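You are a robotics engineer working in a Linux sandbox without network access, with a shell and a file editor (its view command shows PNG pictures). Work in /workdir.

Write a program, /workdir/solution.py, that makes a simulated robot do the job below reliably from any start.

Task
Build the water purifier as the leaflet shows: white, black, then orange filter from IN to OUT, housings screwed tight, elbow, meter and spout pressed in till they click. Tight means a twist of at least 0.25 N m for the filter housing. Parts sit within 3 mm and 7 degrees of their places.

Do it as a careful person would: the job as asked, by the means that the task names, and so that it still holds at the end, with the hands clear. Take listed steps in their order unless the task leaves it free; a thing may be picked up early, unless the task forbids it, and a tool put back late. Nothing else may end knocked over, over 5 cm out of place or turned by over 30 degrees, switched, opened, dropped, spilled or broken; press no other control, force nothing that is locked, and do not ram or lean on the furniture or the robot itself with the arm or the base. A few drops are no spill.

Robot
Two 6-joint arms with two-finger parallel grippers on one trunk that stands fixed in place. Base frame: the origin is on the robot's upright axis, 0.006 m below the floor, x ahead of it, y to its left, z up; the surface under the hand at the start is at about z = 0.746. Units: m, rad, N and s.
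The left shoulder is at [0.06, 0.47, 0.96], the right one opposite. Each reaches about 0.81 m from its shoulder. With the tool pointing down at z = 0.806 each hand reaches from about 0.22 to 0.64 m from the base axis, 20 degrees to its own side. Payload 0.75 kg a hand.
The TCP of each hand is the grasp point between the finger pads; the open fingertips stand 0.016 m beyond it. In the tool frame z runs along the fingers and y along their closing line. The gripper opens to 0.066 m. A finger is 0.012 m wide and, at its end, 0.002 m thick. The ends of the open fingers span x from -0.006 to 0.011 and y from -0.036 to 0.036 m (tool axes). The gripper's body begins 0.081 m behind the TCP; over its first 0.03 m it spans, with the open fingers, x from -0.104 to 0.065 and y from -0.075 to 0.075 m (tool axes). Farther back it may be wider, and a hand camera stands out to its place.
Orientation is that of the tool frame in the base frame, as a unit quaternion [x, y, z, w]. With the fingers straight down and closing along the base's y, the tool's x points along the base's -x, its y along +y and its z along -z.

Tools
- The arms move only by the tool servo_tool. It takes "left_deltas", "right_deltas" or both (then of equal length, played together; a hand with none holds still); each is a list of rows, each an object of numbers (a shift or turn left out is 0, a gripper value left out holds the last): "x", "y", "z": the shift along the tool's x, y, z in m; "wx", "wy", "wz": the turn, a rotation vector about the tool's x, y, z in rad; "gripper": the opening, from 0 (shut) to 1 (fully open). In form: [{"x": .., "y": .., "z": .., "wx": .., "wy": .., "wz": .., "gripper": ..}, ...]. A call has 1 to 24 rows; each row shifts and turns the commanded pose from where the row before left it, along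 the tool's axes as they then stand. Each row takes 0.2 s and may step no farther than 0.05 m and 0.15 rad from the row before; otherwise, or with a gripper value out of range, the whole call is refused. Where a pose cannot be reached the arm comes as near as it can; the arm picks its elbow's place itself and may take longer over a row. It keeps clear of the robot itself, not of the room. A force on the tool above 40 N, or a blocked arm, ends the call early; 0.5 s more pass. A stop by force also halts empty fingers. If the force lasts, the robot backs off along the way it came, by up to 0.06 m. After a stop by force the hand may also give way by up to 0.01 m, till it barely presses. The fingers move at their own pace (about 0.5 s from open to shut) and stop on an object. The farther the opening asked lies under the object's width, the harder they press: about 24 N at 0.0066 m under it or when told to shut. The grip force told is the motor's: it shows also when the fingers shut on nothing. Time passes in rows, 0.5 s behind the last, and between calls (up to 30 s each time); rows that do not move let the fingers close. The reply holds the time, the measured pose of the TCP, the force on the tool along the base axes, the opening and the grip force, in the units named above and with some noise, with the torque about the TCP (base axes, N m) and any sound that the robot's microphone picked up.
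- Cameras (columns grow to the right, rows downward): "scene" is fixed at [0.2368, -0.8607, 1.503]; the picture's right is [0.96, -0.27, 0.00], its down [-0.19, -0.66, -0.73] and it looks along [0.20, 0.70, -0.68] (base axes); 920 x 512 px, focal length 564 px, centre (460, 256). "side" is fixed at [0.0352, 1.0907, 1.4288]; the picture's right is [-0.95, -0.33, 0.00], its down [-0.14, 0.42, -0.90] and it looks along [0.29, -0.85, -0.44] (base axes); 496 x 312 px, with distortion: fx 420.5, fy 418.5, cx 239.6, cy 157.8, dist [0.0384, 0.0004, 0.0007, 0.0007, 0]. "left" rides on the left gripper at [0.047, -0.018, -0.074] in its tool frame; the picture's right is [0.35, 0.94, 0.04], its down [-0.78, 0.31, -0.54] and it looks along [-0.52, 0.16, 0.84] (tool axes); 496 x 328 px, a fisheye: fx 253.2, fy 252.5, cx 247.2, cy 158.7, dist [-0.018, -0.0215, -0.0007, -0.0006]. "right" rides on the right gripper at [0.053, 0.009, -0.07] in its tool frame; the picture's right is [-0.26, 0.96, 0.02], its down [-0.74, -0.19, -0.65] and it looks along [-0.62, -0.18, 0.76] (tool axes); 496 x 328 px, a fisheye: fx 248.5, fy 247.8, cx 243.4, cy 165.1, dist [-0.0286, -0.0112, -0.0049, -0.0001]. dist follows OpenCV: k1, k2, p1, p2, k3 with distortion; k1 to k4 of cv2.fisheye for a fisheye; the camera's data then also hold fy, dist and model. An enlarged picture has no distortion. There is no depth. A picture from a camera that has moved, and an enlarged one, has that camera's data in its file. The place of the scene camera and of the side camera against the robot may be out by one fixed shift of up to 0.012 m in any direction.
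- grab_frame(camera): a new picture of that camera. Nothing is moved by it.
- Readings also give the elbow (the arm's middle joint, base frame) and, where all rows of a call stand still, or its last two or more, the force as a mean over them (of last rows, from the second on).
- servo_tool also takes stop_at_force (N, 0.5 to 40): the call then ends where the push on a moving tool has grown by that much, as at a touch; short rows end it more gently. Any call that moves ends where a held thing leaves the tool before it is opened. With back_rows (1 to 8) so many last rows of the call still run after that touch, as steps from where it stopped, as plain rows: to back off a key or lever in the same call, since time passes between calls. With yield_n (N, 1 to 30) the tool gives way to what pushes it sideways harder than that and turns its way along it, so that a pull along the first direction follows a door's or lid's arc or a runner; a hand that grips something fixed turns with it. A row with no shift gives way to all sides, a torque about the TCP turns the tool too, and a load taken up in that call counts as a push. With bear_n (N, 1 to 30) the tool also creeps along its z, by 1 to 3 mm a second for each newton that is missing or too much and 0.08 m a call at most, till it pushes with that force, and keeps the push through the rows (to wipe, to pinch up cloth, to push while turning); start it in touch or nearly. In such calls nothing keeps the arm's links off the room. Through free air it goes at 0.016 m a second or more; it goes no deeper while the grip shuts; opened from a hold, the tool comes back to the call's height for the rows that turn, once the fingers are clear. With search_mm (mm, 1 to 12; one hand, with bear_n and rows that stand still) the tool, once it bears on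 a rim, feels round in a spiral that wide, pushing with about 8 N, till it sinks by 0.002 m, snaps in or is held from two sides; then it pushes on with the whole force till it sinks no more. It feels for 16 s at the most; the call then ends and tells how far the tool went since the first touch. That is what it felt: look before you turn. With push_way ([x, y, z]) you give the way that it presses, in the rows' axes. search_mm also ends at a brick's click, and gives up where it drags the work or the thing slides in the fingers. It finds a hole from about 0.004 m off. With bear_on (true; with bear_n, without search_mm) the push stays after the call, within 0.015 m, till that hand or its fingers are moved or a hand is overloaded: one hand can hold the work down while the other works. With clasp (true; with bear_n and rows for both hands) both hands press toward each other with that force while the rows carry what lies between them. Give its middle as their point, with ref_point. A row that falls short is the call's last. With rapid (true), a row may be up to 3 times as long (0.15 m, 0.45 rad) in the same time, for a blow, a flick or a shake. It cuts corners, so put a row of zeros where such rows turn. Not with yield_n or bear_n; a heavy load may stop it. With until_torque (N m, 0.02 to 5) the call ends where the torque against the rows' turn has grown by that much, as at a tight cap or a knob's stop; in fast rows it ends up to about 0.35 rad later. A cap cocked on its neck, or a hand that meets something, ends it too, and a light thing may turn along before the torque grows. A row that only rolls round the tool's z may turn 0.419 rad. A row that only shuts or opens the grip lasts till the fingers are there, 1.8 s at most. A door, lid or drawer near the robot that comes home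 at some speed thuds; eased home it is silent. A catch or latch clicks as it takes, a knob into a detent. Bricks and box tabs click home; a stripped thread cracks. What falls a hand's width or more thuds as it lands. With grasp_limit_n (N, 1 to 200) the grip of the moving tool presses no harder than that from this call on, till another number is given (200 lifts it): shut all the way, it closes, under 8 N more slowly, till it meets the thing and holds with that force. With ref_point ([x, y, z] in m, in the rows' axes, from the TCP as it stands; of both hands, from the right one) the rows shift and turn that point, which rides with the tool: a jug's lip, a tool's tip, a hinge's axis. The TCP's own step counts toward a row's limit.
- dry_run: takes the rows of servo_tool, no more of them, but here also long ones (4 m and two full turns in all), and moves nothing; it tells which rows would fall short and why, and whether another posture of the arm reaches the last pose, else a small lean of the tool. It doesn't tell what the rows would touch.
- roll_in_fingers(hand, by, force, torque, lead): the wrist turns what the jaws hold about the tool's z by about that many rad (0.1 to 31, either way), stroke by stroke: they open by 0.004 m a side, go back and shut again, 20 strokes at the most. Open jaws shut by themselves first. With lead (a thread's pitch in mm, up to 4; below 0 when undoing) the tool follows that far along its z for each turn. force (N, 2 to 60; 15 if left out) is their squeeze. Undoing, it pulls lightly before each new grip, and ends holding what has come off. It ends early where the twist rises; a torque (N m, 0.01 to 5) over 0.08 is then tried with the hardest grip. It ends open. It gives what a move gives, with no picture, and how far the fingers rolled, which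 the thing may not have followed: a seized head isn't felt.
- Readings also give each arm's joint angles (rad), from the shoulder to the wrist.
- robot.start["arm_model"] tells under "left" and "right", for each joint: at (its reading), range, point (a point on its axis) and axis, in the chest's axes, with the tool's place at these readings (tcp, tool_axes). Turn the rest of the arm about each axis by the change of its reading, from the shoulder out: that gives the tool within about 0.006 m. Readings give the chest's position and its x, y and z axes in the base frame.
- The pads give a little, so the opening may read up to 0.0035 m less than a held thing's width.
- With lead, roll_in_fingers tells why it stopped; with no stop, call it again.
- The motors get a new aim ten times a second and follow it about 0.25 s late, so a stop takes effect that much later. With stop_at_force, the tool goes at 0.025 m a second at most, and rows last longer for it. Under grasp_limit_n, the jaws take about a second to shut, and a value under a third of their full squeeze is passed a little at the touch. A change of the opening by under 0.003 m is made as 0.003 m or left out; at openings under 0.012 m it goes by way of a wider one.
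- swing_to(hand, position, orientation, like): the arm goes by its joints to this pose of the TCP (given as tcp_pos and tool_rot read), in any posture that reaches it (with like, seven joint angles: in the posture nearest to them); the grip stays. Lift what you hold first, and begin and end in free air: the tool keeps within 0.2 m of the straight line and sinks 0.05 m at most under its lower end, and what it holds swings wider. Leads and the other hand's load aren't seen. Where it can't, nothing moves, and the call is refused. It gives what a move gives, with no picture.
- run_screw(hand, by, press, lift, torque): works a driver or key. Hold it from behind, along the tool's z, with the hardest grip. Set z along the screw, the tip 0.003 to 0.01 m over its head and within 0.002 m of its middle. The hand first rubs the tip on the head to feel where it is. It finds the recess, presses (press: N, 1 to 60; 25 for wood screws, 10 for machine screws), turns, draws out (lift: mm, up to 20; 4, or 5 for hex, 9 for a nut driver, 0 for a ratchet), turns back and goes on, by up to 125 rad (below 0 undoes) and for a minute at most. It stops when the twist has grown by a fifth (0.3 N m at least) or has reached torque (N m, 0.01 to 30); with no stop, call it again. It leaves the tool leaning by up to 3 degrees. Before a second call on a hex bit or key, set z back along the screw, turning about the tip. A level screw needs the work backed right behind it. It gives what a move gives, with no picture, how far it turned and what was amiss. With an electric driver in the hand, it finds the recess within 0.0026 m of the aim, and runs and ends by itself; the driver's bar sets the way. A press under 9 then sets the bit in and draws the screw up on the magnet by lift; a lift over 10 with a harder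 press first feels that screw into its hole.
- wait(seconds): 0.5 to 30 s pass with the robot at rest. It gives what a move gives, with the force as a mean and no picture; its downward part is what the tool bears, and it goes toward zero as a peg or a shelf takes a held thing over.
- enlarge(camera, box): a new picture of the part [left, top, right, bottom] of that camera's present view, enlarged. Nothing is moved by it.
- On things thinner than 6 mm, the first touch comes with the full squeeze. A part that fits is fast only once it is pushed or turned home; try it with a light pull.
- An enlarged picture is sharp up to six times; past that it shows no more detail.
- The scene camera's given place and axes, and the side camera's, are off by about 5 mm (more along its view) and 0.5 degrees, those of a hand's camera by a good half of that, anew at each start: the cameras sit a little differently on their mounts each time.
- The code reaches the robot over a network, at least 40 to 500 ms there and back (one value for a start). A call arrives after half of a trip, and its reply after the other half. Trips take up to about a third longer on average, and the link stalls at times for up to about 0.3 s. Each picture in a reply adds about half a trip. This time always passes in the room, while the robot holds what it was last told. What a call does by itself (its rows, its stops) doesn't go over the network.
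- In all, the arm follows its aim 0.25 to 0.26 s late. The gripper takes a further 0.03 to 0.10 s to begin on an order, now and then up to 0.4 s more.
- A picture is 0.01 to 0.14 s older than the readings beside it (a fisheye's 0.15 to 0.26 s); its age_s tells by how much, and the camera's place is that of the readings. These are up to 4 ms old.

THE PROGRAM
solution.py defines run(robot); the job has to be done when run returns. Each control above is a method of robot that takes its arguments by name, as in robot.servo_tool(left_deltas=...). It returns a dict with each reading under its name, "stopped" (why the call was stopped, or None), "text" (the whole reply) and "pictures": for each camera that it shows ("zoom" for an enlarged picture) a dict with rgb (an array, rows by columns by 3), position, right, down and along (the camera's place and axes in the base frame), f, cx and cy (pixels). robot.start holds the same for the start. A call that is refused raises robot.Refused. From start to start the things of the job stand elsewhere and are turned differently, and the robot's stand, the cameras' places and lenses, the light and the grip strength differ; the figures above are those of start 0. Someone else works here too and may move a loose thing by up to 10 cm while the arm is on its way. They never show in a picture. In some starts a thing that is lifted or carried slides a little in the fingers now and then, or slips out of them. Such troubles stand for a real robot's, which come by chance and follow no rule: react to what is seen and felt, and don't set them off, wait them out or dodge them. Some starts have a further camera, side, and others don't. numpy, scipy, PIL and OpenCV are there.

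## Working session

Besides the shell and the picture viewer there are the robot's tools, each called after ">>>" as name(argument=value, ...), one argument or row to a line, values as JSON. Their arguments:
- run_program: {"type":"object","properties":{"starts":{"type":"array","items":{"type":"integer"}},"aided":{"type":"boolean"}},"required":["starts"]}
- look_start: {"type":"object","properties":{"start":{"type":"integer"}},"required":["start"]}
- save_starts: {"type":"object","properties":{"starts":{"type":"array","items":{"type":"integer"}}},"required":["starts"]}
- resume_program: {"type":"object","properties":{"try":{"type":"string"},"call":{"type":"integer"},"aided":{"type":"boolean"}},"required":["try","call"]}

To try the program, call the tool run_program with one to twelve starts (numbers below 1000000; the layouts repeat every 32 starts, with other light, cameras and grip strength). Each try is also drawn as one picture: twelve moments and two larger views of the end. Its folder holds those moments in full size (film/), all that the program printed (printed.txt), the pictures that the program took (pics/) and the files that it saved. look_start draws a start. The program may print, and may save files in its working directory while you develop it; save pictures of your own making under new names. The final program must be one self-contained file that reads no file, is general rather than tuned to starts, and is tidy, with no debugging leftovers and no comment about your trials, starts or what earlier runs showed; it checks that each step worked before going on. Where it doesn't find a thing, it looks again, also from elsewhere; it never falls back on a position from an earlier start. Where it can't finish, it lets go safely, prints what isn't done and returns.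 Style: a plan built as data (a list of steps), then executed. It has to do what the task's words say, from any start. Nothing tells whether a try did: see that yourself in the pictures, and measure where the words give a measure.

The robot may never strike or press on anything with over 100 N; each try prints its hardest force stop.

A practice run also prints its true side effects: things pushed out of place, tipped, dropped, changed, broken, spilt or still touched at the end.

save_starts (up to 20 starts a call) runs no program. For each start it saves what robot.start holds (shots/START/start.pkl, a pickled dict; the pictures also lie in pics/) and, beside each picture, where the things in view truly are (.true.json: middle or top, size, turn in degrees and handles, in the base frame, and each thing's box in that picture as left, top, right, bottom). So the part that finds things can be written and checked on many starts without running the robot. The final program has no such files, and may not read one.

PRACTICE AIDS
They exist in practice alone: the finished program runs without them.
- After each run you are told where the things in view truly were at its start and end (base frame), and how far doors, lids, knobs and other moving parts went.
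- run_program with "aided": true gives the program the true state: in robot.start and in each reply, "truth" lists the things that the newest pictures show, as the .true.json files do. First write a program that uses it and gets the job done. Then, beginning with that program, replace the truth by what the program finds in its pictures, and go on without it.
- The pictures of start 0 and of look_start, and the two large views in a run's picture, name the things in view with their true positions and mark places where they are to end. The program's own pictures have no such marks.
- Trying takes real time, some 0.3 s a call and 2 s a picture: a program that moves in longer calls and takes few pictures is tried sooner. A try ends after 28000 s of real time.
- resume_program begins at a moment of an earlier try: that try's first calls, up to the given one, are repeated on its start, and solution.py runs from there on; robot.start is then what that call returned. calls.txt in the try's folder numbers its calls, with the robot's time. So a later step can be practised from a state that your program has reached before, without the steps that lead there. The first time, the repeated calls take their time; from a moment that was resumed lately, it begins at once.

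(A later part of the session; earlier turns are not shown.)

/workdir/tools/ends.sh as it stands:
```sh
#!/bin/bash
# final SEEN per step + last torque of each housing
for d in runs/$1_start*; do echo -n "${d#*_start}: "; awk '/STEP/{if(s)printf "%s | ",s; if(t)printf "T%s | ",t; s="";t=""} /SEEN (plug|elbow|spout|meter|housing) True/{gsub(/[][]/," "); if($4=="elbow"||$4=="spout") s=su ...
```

>>> run_program(
  starts=[108,109,110,111,112,113,138,132],
)

```text
start 108: the program ran to its end; ended at 1722 s after 1180 calls; force stops 0; side effects: none; picture: runs/038_start108/film.png
truly, at the start (base frame, m): sealing ring middle [0.338, -0.015, 0.766], turned -101.0 degrees; white filter middle [0.36, -0.443, 0.797], turned -95.0 degrees; filter plug middle [0.418, 0.289, 0.758], turned -72.0 degrees; sealing ring middle [0.324, -0.101, 0.766], turned -99.0 degrees; black filter middle [0.34, -0.365, 0.797], turned -5.0 degrees; filter plug middle [0.616, -0.177, 0.758], turned 133.0 degrees; sealing ring middle [0.306, -0.192, 0.766], turned 98.0 degrees; orange filter middle [0.615, -0.33, 0.797], turned -100.0 degrees; filter plug middle [0.533, -0.515, 0.758], turned 177.0 degrees; inlet strainer middle [0.494, -0.456, 0.758], turned 137.0 degrees; flow restrictor middle [0.267, -0.318, 0.758], turned -134.0 degrees; filter housing middle [0.612, 0.084, 0.779], turned 97.0 degrees; filter housing middle [0.299, 0.267, 0.779], turned -94.0 degrees; filter housing middle [0.529, 0.378, 0.779], turned 43.0 degrees; inlet elbow middle [0.359, 0.341, 0.759], turned -134.0 degrees; pressure meter middle [0.327, 0.081, 0.77], turned 107.0 degrees
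truly, at the end (base frame, m): sealing ring middle [0.505, -0.12, 0.782], turned 177.0 degrees; white filter middle [0.51, -0.03, 0.843], turned 160.0 degrees; filter plug middle [0.501, -0.208, 0.891], turned 54.0 degrees; sealing ring middle [0.51, -0.03, 0.782], turned 109.0 degrees; black filter middle [0.505, -0.119, 0.843], turned -150.0 degrees; filter plug middle [0.505, -0.119, 0.891], turned 179.0 degrees; sealing ring middle [0.501, -0.21, 0.782], turned 124.0 degrees; orange filter middle [0.501, -0.209, 0.843], turned 9.0 degrees; filter plug middle [0.509, -0.03, 0.891], turned 13.0 degrees; inlet strainer middle [0.434, 0.009, 0.788], turned -27.0 degrees; flow restrictor middle [0.421, -0.24, 0.788], turned 141.0 degrees; filter housing middle [0.501, -0.209, 0.846], turned -140.0 degrees; filter housing middle [0.51, -0.03, 0.846], turned 157.0 degrees; filter housing middle [0.505, -0.119, 0.846], turned 148.0 degrees; inlet elbow middle [0.434, 0.017, 0.826], turned -93.0 degrees; pressure meter middle [0.43, -0.07, 0.802], turned 13.0 degrees
DONE 
calls 1180 pics 289 sim 1722s cpu 110s mem 279MB

start 109: the program ran to its end; ended at 2247 s after 1513 calls; force stops 0; side effects: none; picture: runs/038_start109/film.png
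truly, at the start (base frame, m): sealing ring middle [0.338, 0.031, 0.757], turned -91.0 degrees; white filter middle [0.579, -0.346, 0.788], turned 134.0 degrees; filter plug middle [0.309, -0.32, 0.749], turned -80.0 degrees; sealing ring middle [0.334, -0.059, 0.757], turned 88.0 degrees; black filter middle [0.532, -0.429, 0.788], turned -44.0 degrees; filter plug middle [0.496, -0.501, 0.749], turned 72.0 degrees; sealing ring middle [0.331, -0.155, 0.757], turned 68.0 degrees; orange filter middle [0.564, -0.125, 0.788], turned 36.0 degrees; filter plug middle [0.469, 0.237, 0.749], turned 69.0 degrees; inlet strainer middle [0.38, -0.33, 0.75], turned 66.0 degrees; flow restrictor middle [0.391, -0.212, 0.75], turned 172.0 degrees; filter housing middle [0.581, -0.013, 0.77], turned -94.0 degrees; filter housing middle [0.576, 0.207, 0.77], turned -99.0 degrees; filter housing middle [0.452, 0.364, 0.77], turned 69.0 degrees; inlet elbow middle [0.448, 0.148, 0.75], turned -88.0 degrees; pressure meter middle [0.615, 0.323, 0.762], turned -8.0 degrees
truly, at the end (base frame, m): sealing ring middle [0.499, 0.033, 0.773], turned -58.0 degrees; white filter middle [0.498, 0.033, 0.834], turned -95.0 degrees; filter plug middle [0.498, 0.032, 0.882], turned -141.0 degrees; sealing ring middle [0.5, -0.057, 0.773], turned 90.0 degrees; black filter middle [0.5, -0.057, 0.834], turned 146.0 degrees; filter plug middle [0.5, -0.058, 0.882], turned -38.0 degrees; sealing ring middle [0.502, -0.147, 0.773], turned -102.0 degrees; orange filter middle [0.502, -0.147, 0.834], turned -74.0 degrees; filter plug middle [0.501, -0.147, 0.882], turned -11.0 degrees; inlet strainer middle [0.419, 0.066, 0.78], turned -178.0 degrees; flow restrictor middle [0.425, -0.183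, 0.78], turned 140.0 degrees; filter housing middle [0.502, -0.147, 0.837], turned 12.0 degrees; filter housing middle [0.498, 0.033, 0.837], turned -168.0 degrees; filter housing middle [0.5, -0.057, 0.837], turned 149.0 degrees; inlet elbow middle [0.42, 0.074, 0.817], turned -89.0 degrees; pressure meter middle [0.615, 0.323, 0.762], turned -8.0 degrees
FAILED 25 click the meter into its port 1152:meter was not found|1211:meter was not found|1269:meter was not found|1329:meter was not found|1392:meter was not found|1451:meter was not found|1510:meter was not found
calls 1513 pics 583 sim 2246s cpu 334s mem 283MB

start 110: the program ran to its end; ended at 2141 s after 1195 calls; force stops 0; side effects: none; picture: runs/038_start110/film.png
truly, at the start (base frame, m): sealing ring middle [0.371, 0.017, 0.757], turned 91.0 degrees; white filter middle [0.521, -0.288, 0.788], turned 20.0 degrees; filter plug middle [0.597, 0.156, 0.749], turned 140.0 degrees; sealing ring middle [0.372, -0.073, 0.757], turned 91.0 degrees; black filter middle [0.428, -0.336, 0.788], turned 105.0 degrees; filter plug middle [0.42, -0.466, 0.749], turned 90.0 degrees; sealing ring middle [0.373, -0.163, 0.757], turned 91.0 degrees; orange filter middle [0.568, -0.446, 0.788], turned -40.0 degrees; filter plug middle [0.732, -0.366, 0.749], turned 34.0 degrees; inlet strainer middle [0.569, -0.313, 0.749], turned -82.0 degrees; flow restrictor middle [0.479, -0.396, 0.749], turned 101.0 degrees; filter housing middle [0.558, 0.094, 0.77], turned -6.0 degrees; filter housing middle [0.46, 0.432, 0.77], turned 179.0 degrees; filter housing middle [0.587, 0.282, 0.77], turned -122.0 degrees; inlet elbow middle [0.502, 0.285, 0.75], turned -27.0 degrees; pressure meter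 middle [0.47, 0.164, 0.761], turned 134.0 degrees
truly, at the end (base frame, m): sealing ring middle [0.517, -0.184, 0.773], turned 96.0 degrees; white filter middle [0.535, -0.005, 0.834], turned 155.0 degrees; filter plug middle [0.518, -0.184, 0.882], turned -135.0 degrees; sealing ring middle [0.536, -0.004, 0.773], turned 128.0 degrees; black filter middle [0.527, -0.094, 0.834], turned -70.0 degrees; filter plug middle [0.534, -0.006, 0.882], turned -65.0 degrees; sealing ring middle [0.526, -0.094, 0.773], turned -81.0 degrees; orange filter middle [0.517, -0.184, 0.834], turned -156.0 degrees; filter plug middle [0.526, -0.094, 0.882], turned -10.0 degrees; inlet strainer middle [0.461, 0.038, 0.779], turned -120.0 degrees; flow restrictor middle [0.437, -0.211, 0.779], turned -104.0 degrees; filter housing middle [0.535, -0.005, 0.837], turned 162.0 degrees; filter housing middle [0.526, -0.094, 0.837], turned 153.0 degrees; filter housing middle [0.517, -0.184, 0.837], turned 4.0 degrees; inlet elbow middle [0.462, 0.045, 0.817], turned -96.0 degrees; pressure meter middle [0.453, -0.042, 0.794], turned -128.0 degrees
DONE 432:plug is not where it was
calls 1195 pics 298 sim 2139s cpu 96s mem 292MB

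start 111: the program ran to its end; ended at 2094 s after 1261 calls; force stops 0; side effects: none; picture: runs/038_start111/film.png
truly, at the start (base frame, m): sealing ring middle [0.299, 0.082, 0.751], turned -100.0 degrees; white filter middle [0.614, -0.364, 0.782], turned 16.0 degrees; filter plug middle [0.562, -0.014, 0.743], turned 115.0 degrees; sealing ring middle [0.282, -0.002, 0.751], turned -106.0 degrees; black filter middle [0.411, -0.436, 0.782], turned 148.0 degrees; filter plug middle [0.294, -0.178, 0.743], turned -138.0 degrees; sealing ring middle [0.264, -0.095, 0.751], turned 77.0 degrees; orange filter middle [0.409, -0.208, 0.782], turned 20.0 degrees; filter plug middle [0.264, -0.249, 0.743], turned -16.0 degrees; inlet strainer middle [0.307, -0.287, 0.743], turned 21.0 degrees; flow restrictor middle [0.595, 0.371, 0.743], turned 38.0 degrees; filter housing middle [0.498, 0.245, 0.764], turned -74.0 degrees; filter housing middle [0.431, 0.496, 0.764], turned -166.0 degrees; filter housing middle [0.704, 0.432, 0.764], turned 5.0 degrees; inlet elbow middle [0.347, 0.374, 0.744], turned -161.0 degrees; pressure meter middle [0.693, 0.282, 0.755], turned -85.0 degrees
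truly, at the end (base frame, m): sealing ring middle [0.462, 0.109, 0.767], turned -146.0 degrees; white filter middle [0.462, 0.109, 0.828], turned -7.0 degrees; filter plug middle [0.446, -0.07, 0.876], turned 178.0 degrees; sealing ring middle [0.454, 0.02, 0.767], turned 5.0 degrees; black filter middle [0.454, 0.02, 0.828], turned -9.0 degrees; filter plug middle [0.462, 0.109, 0.876], turned 150.0 degrees; sealing ring middle [0.445, -0.07, 0.767], turned -78.0 degrees; orange filter middle [0.445, -0.07, 0.828], turned -48.0 degrees; filter plug middle [0.454, 0.02, 0.877], turned -121.0 degrees; inlet strainer middle [0.388, 0.151, 0.773], turned -56.0 degrees; flow restrictor middle [0.365, -0.098, 0.773], turned 91.0 degrees; filter housing middle [0.454, 0.02, 0.831], turned 84.0 degrees; filter housing middle [0.462, 0.109, 0.831], turned 95.0 degrees; filter housing middle [0.446, -0.07, 0.831], turned 167.0 degrees; inlet elbow middle [0.388, 0.158, 0.811], turned -95.0 degrees; pressure meter middle [0.38, 0.072, 0.787], turned -21.0 degrees
DONE 576:something held left arm up|1147:spout sits askew and does not come out again
calls 1261 pics 313 sim 2093s cpu 110s mem 283MB

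start 112: the program ran to its end; ended at 2215 s after 1191 calls; force stops 0; side effects: none; picture: runs/038_start112/film.png
truly, at the start (base frame, m): sealing ring middle [0.354, 0.048, 0.761], turned 97.0 degrees; white filter middle [0.345, -0.247, 0.792], turned 2.0 degrees; filter plug middle [0.556, -0.216, 0.753], turned -106.0 degrees; sealing ring middle [0.365, -0.041, 0.761], turned -61.0 degrees; black filter middle [0.6, -0.115, 0.792], turned -17.0 degrees; filter plug middle [0.625, -0.362, 0.753], turned -139.0 degrees; sealing ring middle [0.373, -0.131, 0.761], turned 93.0 degrees; orange filter middle [0.378, -0.466, 0.792], turned -57.0 degrees; filter plug middle [0.605, -0.039, 0.753], turned -19.0 degrees; inlet strainer middle [0.487, -0.379, 0.753], turned 117.0 degrees; flow restrictor middle [0.519, -0.332, 0.753], turned 114.0 degrees; filter housing middle [0.478, 0.19, 0.774], turned 22.0 degrees; filter housing middle [0.629, 0.353, 0.774], turned -32.0 degrees; filter housing middle [0.467, 0.455, 0.774], turned 6.0 degrees; inlet elbow middle [0.465, 0.344, 0.754], turned 20.0 degrees; pressure meter middle [0.274, 0.366, 0.765], turned -126.0 degrees
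truly, at the end (base frame, m): sealing ring middle [0.502, 0.073, 0.777], turned 1.0 degrees; white filter middle [0.502, 0.074, 0.838], turned 119.0 degrees; filter plug middle [0.512, -0.016, 0.887], turned -105.0 degrees; sealing ring middle [0.512, -0.016, 0.777], turned -42.0 degrees; black filter middle [0.513, -0.016, 0.838], turned 40.0 degrees; filter plug middle [0.523, -0.106, 0.886], turned -101.0 degrees; sealing ring middle [0.524, -0.105, 0.777], turned 19.0 degrees; orange filter middle [0.523, -0.106, 0.838], turned -170.0 degrees; filter plug middle [0.502, 0.074, 0.886], turned 157.0 degrees; inlet strainer middle [0.42, 0.099, 0.783], turned -75.0 degrees; flow restrictor middle [0.449, -0.148, 0.783], turned -81.0 degrees; filter housing middle [0.502, 0.074, 0.841], turned 77.0 degrees; filter housing middle [0.513, -0.016, 0.841], turned 166.0 degrees; filter housing middle [0.523, -0.105, 0.841], turned 139.0 degrees; inlet elbow middle [0.42, 0.106, 0.821], turned -84.0 degrees; pressure meter middle [0.43, 0.02, 0.797], turned 31.0 degrees
DONE 
calls 1191 pics 299 sim 2214s cpu 115s mem 288MB

start 113: the program ran to its end; ended at 2112 s after 1205 calls; force stops 0; side effects: none; picture: runs/038_start113/film.png
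truly, at the start (base frame, m): sealing ring middle [0.302, 0.032, 0.765], turned 92.0 degrees; white filter middle [0.49, -0.312, 0.796], turned -152.0 degrees; filter plug middle [0.58, -0.004, 0.757], turned -150.0 degrees; sealing ring middle [0.305, -0.061, 0.765], turned 91.0 degrees; black filter middle [0.61, -0.146, 0.796], turned 97.0 degrees; filter plug middle [0.492, 0.119, 0.757], turned 13.0 degrees; sealing ring middle [0.31, -0.151, 0.765], turned -88.0 degrees; orange filter middle [0.324, -0.296, 0.796], turned 116.0 degrees; filter plug middle [0.443, -0.305, 0.757], turned -17.0 degrees; inlet strainer middle [0.579, -0.327, 0.758], turned 74.0 degrees; flow restrictor middle [0.373, -0.14, 0.758], turned 43.0 degrees; filter housing middle [0.595, 0.115, 0.778], turned 63.0 degrees; filter housing middle [0.61, 0.269, 0.778], turned -21.0 degrees; filter housing middle [0.498, 0.353, 0.778], turned 84.0 degrees; inlet elbow middle [0.438, 0.183, 0.758], turned -95.0 degrees; pressure meter middle [0.369, 0.406, 0.77], turned 81.0 degrees
truly, at the end (base frame, m): sealing ring middle [0.49, 0.032, 0.781], turned 22.0 degrees; white filter middle [0.49, 0.031, 0.842], turned -12.0 degrees; filter plug middle [0.489, -0.06, 0.891], turned -120.0 degrees; sealing ring middle [0.49, -0.149, 0.781], turned -18.0 degrees; black filter middle [0.49, -0.059, 0.843], turned 37.0 degrees; filter plug middle [0.49, -0.148, 0.89], turned 42.0 degrees; sealing ring middle [0.49, -0.059, 0.781], turned 112.0 degrees; orange filter middle [0.49, -0.149, 0.842], turned -176.0 degrees; filter plug middle [0.49, 0.03, 0.89], turned -68.0 degrees; inlet strainer middle [0.412, 0.066, 0.788], turned -162.0 degrees; flow restrictor middle [0.412, -0.183, 0.788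], turned 33.0 degrees; filter housing middle [0.49, -0.059, 0.845], turned 60.0 degrees; filter housing middle [0.49, -0.149, 0.845], turned -133.0 degrees; filter housing middle [0.49, 0.031, 0.845], turned 90.0 degrees; inlet elbow middle [0.412, 0.074, 0.825], turned -90.0 degrees; pressure meter middle [0.412, -0.014, 0.802], turned -159.0 degrees
DONE 127:ring slipped out of fingers|142:ring is not where it was
calls 1205 pics 293 sim 2111s cpu 114s mem 228MB

start 138: the program ran to its end; ended at 2061 s after 1218 calls; force stops 0; side effects: none; picture: runs/038_start138/film.png
truly, at the start (base frame, m): sealing ring middle [0.347, -0.067, 0.76], turned 91.0 degrees; white filter middle [0.674, -0.396, 0.791], turned -35.0 degrees; filter plug middle [0.667, -0.152, 0.752], turned -140.0 degrees; sealing ring middle [0.35, -0.158, 0.76], turned 95.0 degrees; black filter middle [0.627, -0.539, 0.791], turned 4.0 degrees; filter plug middle [0.361, 0.0, 0.752], turned 173.0 degrees; sealing ring middle [0.351, -0.247, 0.76], turned -91.0 degrees; orange filter middle [0.511, -0.414, 0.791], turned -31.0 degrees; filter plug middle [0.643, -0.078, 0.752], turned 74.0 degrees; inlet strainer middle [0.401, -0.446, 0.752], turned 94.0 degrees; flow restrictor middle [0.621, -0.334, 0.752], turned 102.0 degrees; filter housing middle [0.463, 0.325, 0.773], turned -77.0 degrees; filter housing middle [0.514, 0.161, 0.773], turned -12.0 degrees; filter housing middle [0.709, 0.277, 0.773], turned 7.0 degrees; inlet elbow middle [0.611, 0.374, 0.753], turned -126.0 degrees; pressure meter middle [0.305, 0.293, 0.764], turned -56.0 degrees
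truly, at the end (base frame, m): sealing ring middle [0.547, -0.013, 0.776], turned 121.0 degrees; white filter middle [0.547, -0.012, 0.837], turned 68.0 degrees; filter plug middle [0.554, -0.193, 0.885], turned 132.0 degrees; sealing ring middle [0.551, -0.103, 0.776], turned -90.0 degrees; black filter middle [0.55, -0.102, 0.837], turned 116.0 degrees; filter plug middle [0.55, -0.102, 0.885], turned 94.0 degrees; sealing ring middle [0.554, -0.192, 0.776], turned -31.0 degrees; orange filter middle [0.554, -0.193, 0.837], turned 51.0 degrees; filter plug middle [0.548, -0.012, 0.886], turned -43.0 degrees; inlet strainer middle [0.467, 0.019, 0.782], turned -105.0 degrees; flow restrictor middle [0.477, -0.231, 0.782], turned 86.0 degrees; filter housing middle [0.55, -0.103, 0.84], turned 153.0 degrees; filter housing middle [0.553, -0.193, 0.84], turned 83.0 degrees; filter housing middle [0.547, -0.013, 0.84], turned 162.0 degrees; inlet elbow middle [0.468, 0.026, 0.82], turned -89.0 degrees; pressure meter middle [0.471, -0.061, 0.797], turned 46.0 degrees
DONE 
calls 1218 pics 275 sim 2060s cpu 89s mem 283MB

start 132: the program ran to its end; ended at 1722 s after 1175 calls; force stops 0; side effects: none; picture: runs/038_start132/film.png
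truly, at the start (base frame, m): sealing ring middle [0.3, -0.055, 0.753], turned 102.0 degrees; white filter middle [0.503, -0.623, 0.784], turned -110.0 degrees; filter plug middle [0.498, -0.489, 0.745], turned 161.0 degrees; sealing ring middle [0.314, -0.149, 0.753], turned -103.0 degrees; black filter middle [0.42, -0.418, 0.784], turned -172.0 degrees; filter plug middle [0.245, -0.23, 0.745], turned 74.0 degrees; sealing ring middle [0.329, -0.234, 0.753], turned 95.0 degrees; orange filter middle [0.537, -0.334, 0.784], turned -136.0 degrees; filter plug middle [0.347, -0.323, 0.745], turned -168.0 degrees; inlet strainer middle [0.249, 0.06, 0.746], turned -166.0 degrees; flow restrictor middle [0.324, -0.511, 0.746], turned 4.0 degrees; filter housing middle [0.568, 0.115, 0.766], turned 127.0 degrees; filter housing middle [0.363, 0.386, 0.766], turned -84.0 degrees; filter housing middle [0.43, 0.106, 0.766], turned 130.0 degrees; inlet elbow middle [0.322, 0.251, 0.747], turned 156.0 degrees; pressure meter middle [0.258, 0.293, 0.758], turned 50.0 degrees
truly, at the end (base frame, m): sealing ring middle [0.502, -0.216, 0.769], turned -138.0 degrees; white filter middle [0.486, -0.037, 0.83], turned 61.0 degrees; filter plug middle [0.486, -0.036, 0.88], turned -64.0 degrees; sealing ring middle [0.494, -0.127, 0.769], turned -65.0 degrees; black filter middle [0.494, -0.127, 0.83], turned -56.0 degrees; filter plug middle [0.502, -0.216, 0.88], turned 59.0 degrees; sealing ring middle [0.487, -0.037, 0.769], turned -78.0 degrees; orange filter middle [0.502, -0.216, 0.83], turned 158.0 degrees; filter plug middle [0.494, -0.126, 0.88], turned -42.0 degrees; inlet strainer middle [0.406, -0.009, 0.776], turned 24.0 degrees; flow restrictor middle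 [0.428, -0.257, 0.776], turned -140.0 degrees; filter housing middle [0.502, -0.216, 0.833], turned -23.0 degrees; filter housing middle [0.494, -0.127, 0.833], turned 104.0 degrees; filter housing middle [0.487, -0.037, 0.833], turned 97.0 degrees; inlet elbow middle [0.405, -0.002, 0.813], turned -85.0 degrees; pressure meter middle [0.413, -0.089, 0.79], turned 145.0 degrees
DONE 481:housing did not go down into its place|849:strainer is not where it was
calls 1175 pics 289 sim 1722s cpu 107s mem 282MB
```

```bash
cd /workdir && tools/ends.sh 038
```

```text
108: p102.4 | p102.9 | p103.3 | h5. | T1.11 | h4.8 | T0.84 | h5.1 | T0.61 | el 21.1 y90.2 | m2.8 | sp 20.3 y-179.3 | 
109: p102.8 | p102.6 | p102.7 | h5.1 | T0.85 | h5. | T0.61 | h4.9 | T0.67 | el 21.3 y90.1 | 
110: p102.7 | p102.7 | p102.8 | h4.7 | T1.04 | h4.8 | T0.78 | h4.7 | T1.16 | el 21.2 y89.5 | m2.9 | sp 20.7 y-177.3 | 
111: p103.4 | p103.9 | p102.9 | h4.8 | T0.93 | h4.7 | T1.07 | h5.2 | T0.54 | el 21. y89.9 | m2.7 | sp 21.2 y-178. | 
112: p-29.6 | p102.9 | p103.3 | p102.8 | h4.9 | T0.66 | h4.7 | T0.64 | h4.9 | T0.6 | el 21.1 y89.7 | m2.8 | sp 21. y-175.3 | 
113: h-29.7 | p102.5 | p102.8 | p102.7 | h4.9 | T1.04 | h5. | T0.95 | h5.2 | T1.03 | el 21.1 y89.6 | m2.9 | sp 20.9 y-179.4 | 
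132: p97.6 | p104.4 | p97.6 | h4.6 | T1.02 | h4.7 | T0.69 | h5. | T0.61 | el 20.9 y90.4 | m2.8 | sp 20.5 y177.1 | 
138: p-29.7 | p103.1 | p103. | p102.7 | h5. | T0.6 | h5. | T0.75 | h4.9 | T0.91 | el 21.3 y88.5 | m2.7 | sp 21. y180. | 
```

```bash
cd /workdir && ls && wc -l src/*.py && ls -d tries/* 2>/dev/null | tail -12
```

```text
clean_030.py
exp
pics
runs
shots
solution.py
src
start0
tools
v
   127 src/a_geometry.py
   179 src/b_shape.py
   228 src/c_models.py
   260 src/d_view.py
   199 src/e_world.py
   172 src/f_arm.py
   376 src/g_cell.py
   136 src/h_plan.py
   312 src/h_reach.py
   208 src/i_move.py
   430 src/j_work.py
    79 src/k_run.py
  2706 total
SCREW works: clockwise, 4N push, 1080deg from z=11 to z=5 (pitch 2), torque baseline .05-.15, rises ~1.3 Nm/rad; roll stiffness ~9. After until_torque stop command = measured pose (may back-drive) -> finish with small steps. housing opening 57.5-58.2, plug 22.3. Housing order: middle first.
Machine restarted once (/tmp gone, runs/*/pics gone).
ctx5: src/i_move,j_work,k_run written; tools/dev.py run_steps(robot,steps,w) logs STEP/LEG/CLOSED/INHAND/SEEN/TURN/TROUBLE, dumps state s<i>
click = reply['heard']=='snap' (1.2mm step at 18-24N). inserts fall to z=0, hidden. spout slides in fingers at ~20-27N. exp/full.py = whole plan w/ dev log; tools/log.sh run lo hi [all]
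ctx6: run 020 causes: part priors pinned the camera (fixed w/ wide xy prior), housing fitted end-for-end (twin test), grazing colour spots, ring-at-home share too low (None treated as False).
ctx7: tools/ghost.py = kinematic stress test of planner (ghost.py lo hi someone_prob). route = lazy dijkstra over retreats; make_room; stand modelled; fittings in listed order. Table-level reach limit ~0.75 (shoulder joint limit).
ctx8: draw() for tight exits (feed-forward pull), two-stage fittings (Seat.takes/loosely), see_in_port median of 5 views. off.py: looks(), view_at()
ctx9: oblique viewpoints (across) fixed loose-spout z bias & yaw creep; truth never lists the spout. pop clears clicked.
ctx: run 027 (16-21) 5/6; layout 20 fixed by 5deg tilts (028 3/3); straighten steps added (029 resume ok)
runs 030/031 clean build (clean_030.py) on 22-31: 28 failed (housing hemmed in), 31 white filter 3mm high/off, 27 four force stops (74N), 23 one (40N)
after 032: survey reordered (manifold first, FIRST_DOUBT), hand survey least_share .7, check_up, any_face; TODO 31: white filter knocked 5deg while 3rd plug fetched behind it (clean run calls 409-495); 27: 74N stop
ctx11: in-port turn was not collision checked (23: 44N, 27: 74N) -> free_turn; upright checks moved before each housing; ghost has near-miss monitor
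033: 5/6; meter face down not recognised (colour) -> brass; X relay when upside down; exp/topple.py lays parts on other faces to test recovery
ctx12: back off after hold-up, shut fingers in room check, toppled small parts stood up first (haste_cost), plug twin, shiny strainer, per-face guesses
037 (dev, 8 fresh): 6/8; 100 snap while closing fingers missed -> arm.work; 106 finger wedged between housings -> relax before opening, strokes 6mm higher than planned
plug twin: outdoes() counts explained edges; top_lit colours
```

```bash
cd /workdir && cat tools/f.sh tools/log.sh tools/ends.sh tools/off.py tools/build.sh exp/full.py
```

```text
#!/bin/bash
# f.sh run lo hi: terse log
/workdir/tools/log.sh $1 $2 $3 | grep -v " at \|search\|see .* manifold\|see .* filter True" | cut -c1-135; echo
#!/bin/bash
# log.sh run lo hi [all]: log lines without moves and good manifold fits
if [ -n "$4" ]; then pat='XXXX'; else pat='  move|see .* manifold True'; fi
awk -v a=$2 -v b=$3 '$1>=a && $1<=b {$2=""; print}' /workdir/runs/$1/log.txt | sed 's/ move/  move/' | grep -Ev "$pat" | tr -s ' ' | cut -c1-150
#!/bin/bash
# final SEEN per step + last torque of each housing
for d in runs/$1_start*; do echo -n "${d#*_start}: "; awk '/STEP/{if(s)printf "%s | ",s; if(t)printf "T%s | ",t; s="";t=""} /SEEN (plug|elbow|spout|meter|housing) True/{gsub(/[][]/," "); if($4=="elbow"||$4=="spout") s=substr($4,1,2)" "$8" y"$11; else s=substr($4,1,1)$8} /TURN/{gsub(/[][]/," ");t=$NF} END{print ""}' $d/log.txt; done
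import os; os.environ['OMP_NUM_THREADS']='1'; os.environ['OPENBLAS_NUM_THREADS']='1'
os.makedirs('/tmp/off',exist_ok=True); os.chdir('/tmp/off')
exec(open('/workdir/tools/lib.py').read()); exec(compile(open('/workdir/tools/dev.py').read(),'dev.py','exec'))
def pic(run,n,name='zoom'):
    p=glob.glob(f'/workdir/runs/{run}/pics/{n:03d}_{name}.png')[0]; d=json.load(open(p[:-4]+'.json')); d={k:np.array(v) if isinstance(v,list) else v for k,v in d.items()}; d['rgb']=cv2.imread(p)[...,::-1].copy(); return d
def state(run,tag): return undump(f'/workdir/runs/{run}/state/{tag}.pkl')
class Fake:
    Refused=Exception
    def __init__(s,run,n=0): s.run=run; s.files=sorted(glob.glob(f'/workdir/runs/{run}/pics/*_zoom.png')); s.i=n
    def enlarge(s,camera,box): s.i+=1; return {'pictures':{'zoom':pic(s.run,int(os.path.basename(s.files[s.i-1])[:3]))}}
TN={'sealing ring':'ring','filter plug':'plug','inlet strainer':'strainer','flow restrictor':'restrictor','filter housing':'housing','inlet elbow':'elbow','pressure meter':'meter'}
def truth(n):
    out={}
    for f in glob.glob(f'/workdir/shots/{n}/pics/*.true.json'):
        d=json.load(open(f)); d=d if isinstance(d,list) else d['things']
        for t in d: out[(t['name'],tuple(t['centre']))]=(TN.get(t['name'],t['name']),np.array(t['centre']))
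    return list(out.values())
def pic_at(run,call):
    calls=[l.split() for l in open(f'/workdir/runs/{run}/calls.txt')]; k=sum(c[3]=='enlarge' for c in calls[:call]); f=sorted(glob.glob(f'/workdir/runs/{run}/pics/*_zoom.png'),key=lambda p:int(os.path.basename(p).split('_')[0]))
    return pic(run,int(os.path.basename(f[k-1]).split('_')[0]))
def cam_at(run,call):
    l=open(f'/workdir/runs/{run}/calls.txt').readlines()[call-1]; return next(n for n in ('scene','side','left','right') if n in l)
def view_at(c,run,call,name):
    p=pic_at(run,call)
    if name in HANDS: c.arms[name].read(picture_pose(p)@inverse(c.arms[name].mount))
    return View(p,c.cameras[name])
def looks(run,what,lo=0,hi=9999):
    out=[]
    for l in open(f'/workdir/runs/{run}/log.txt'):
        w=l.split()
        if len(w)>4 and w[2]=='see' and what in l and lo<=int(w[0])<=hi: out.append((int(w[0]),w[3]))
    return list(dict.fromkeys(out))
#!/bin/bash
# build.sh [experiment files]: solution.py = sources (+ dev wrapper + experiment)
cd /workdir
if [ -z "$1" ]; then cat src/[a-z]_*.py > solution.py; else cat src/[a-z]_*.py tools/dev.py "$@" > solution.py; fi
python3 -c "compile(open('solution.py').read(),'solution.py','exec')" && wc -l solution.py
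ATTEMPTS=7
def run(robot):
    run_steps(robot,PLAN)
```

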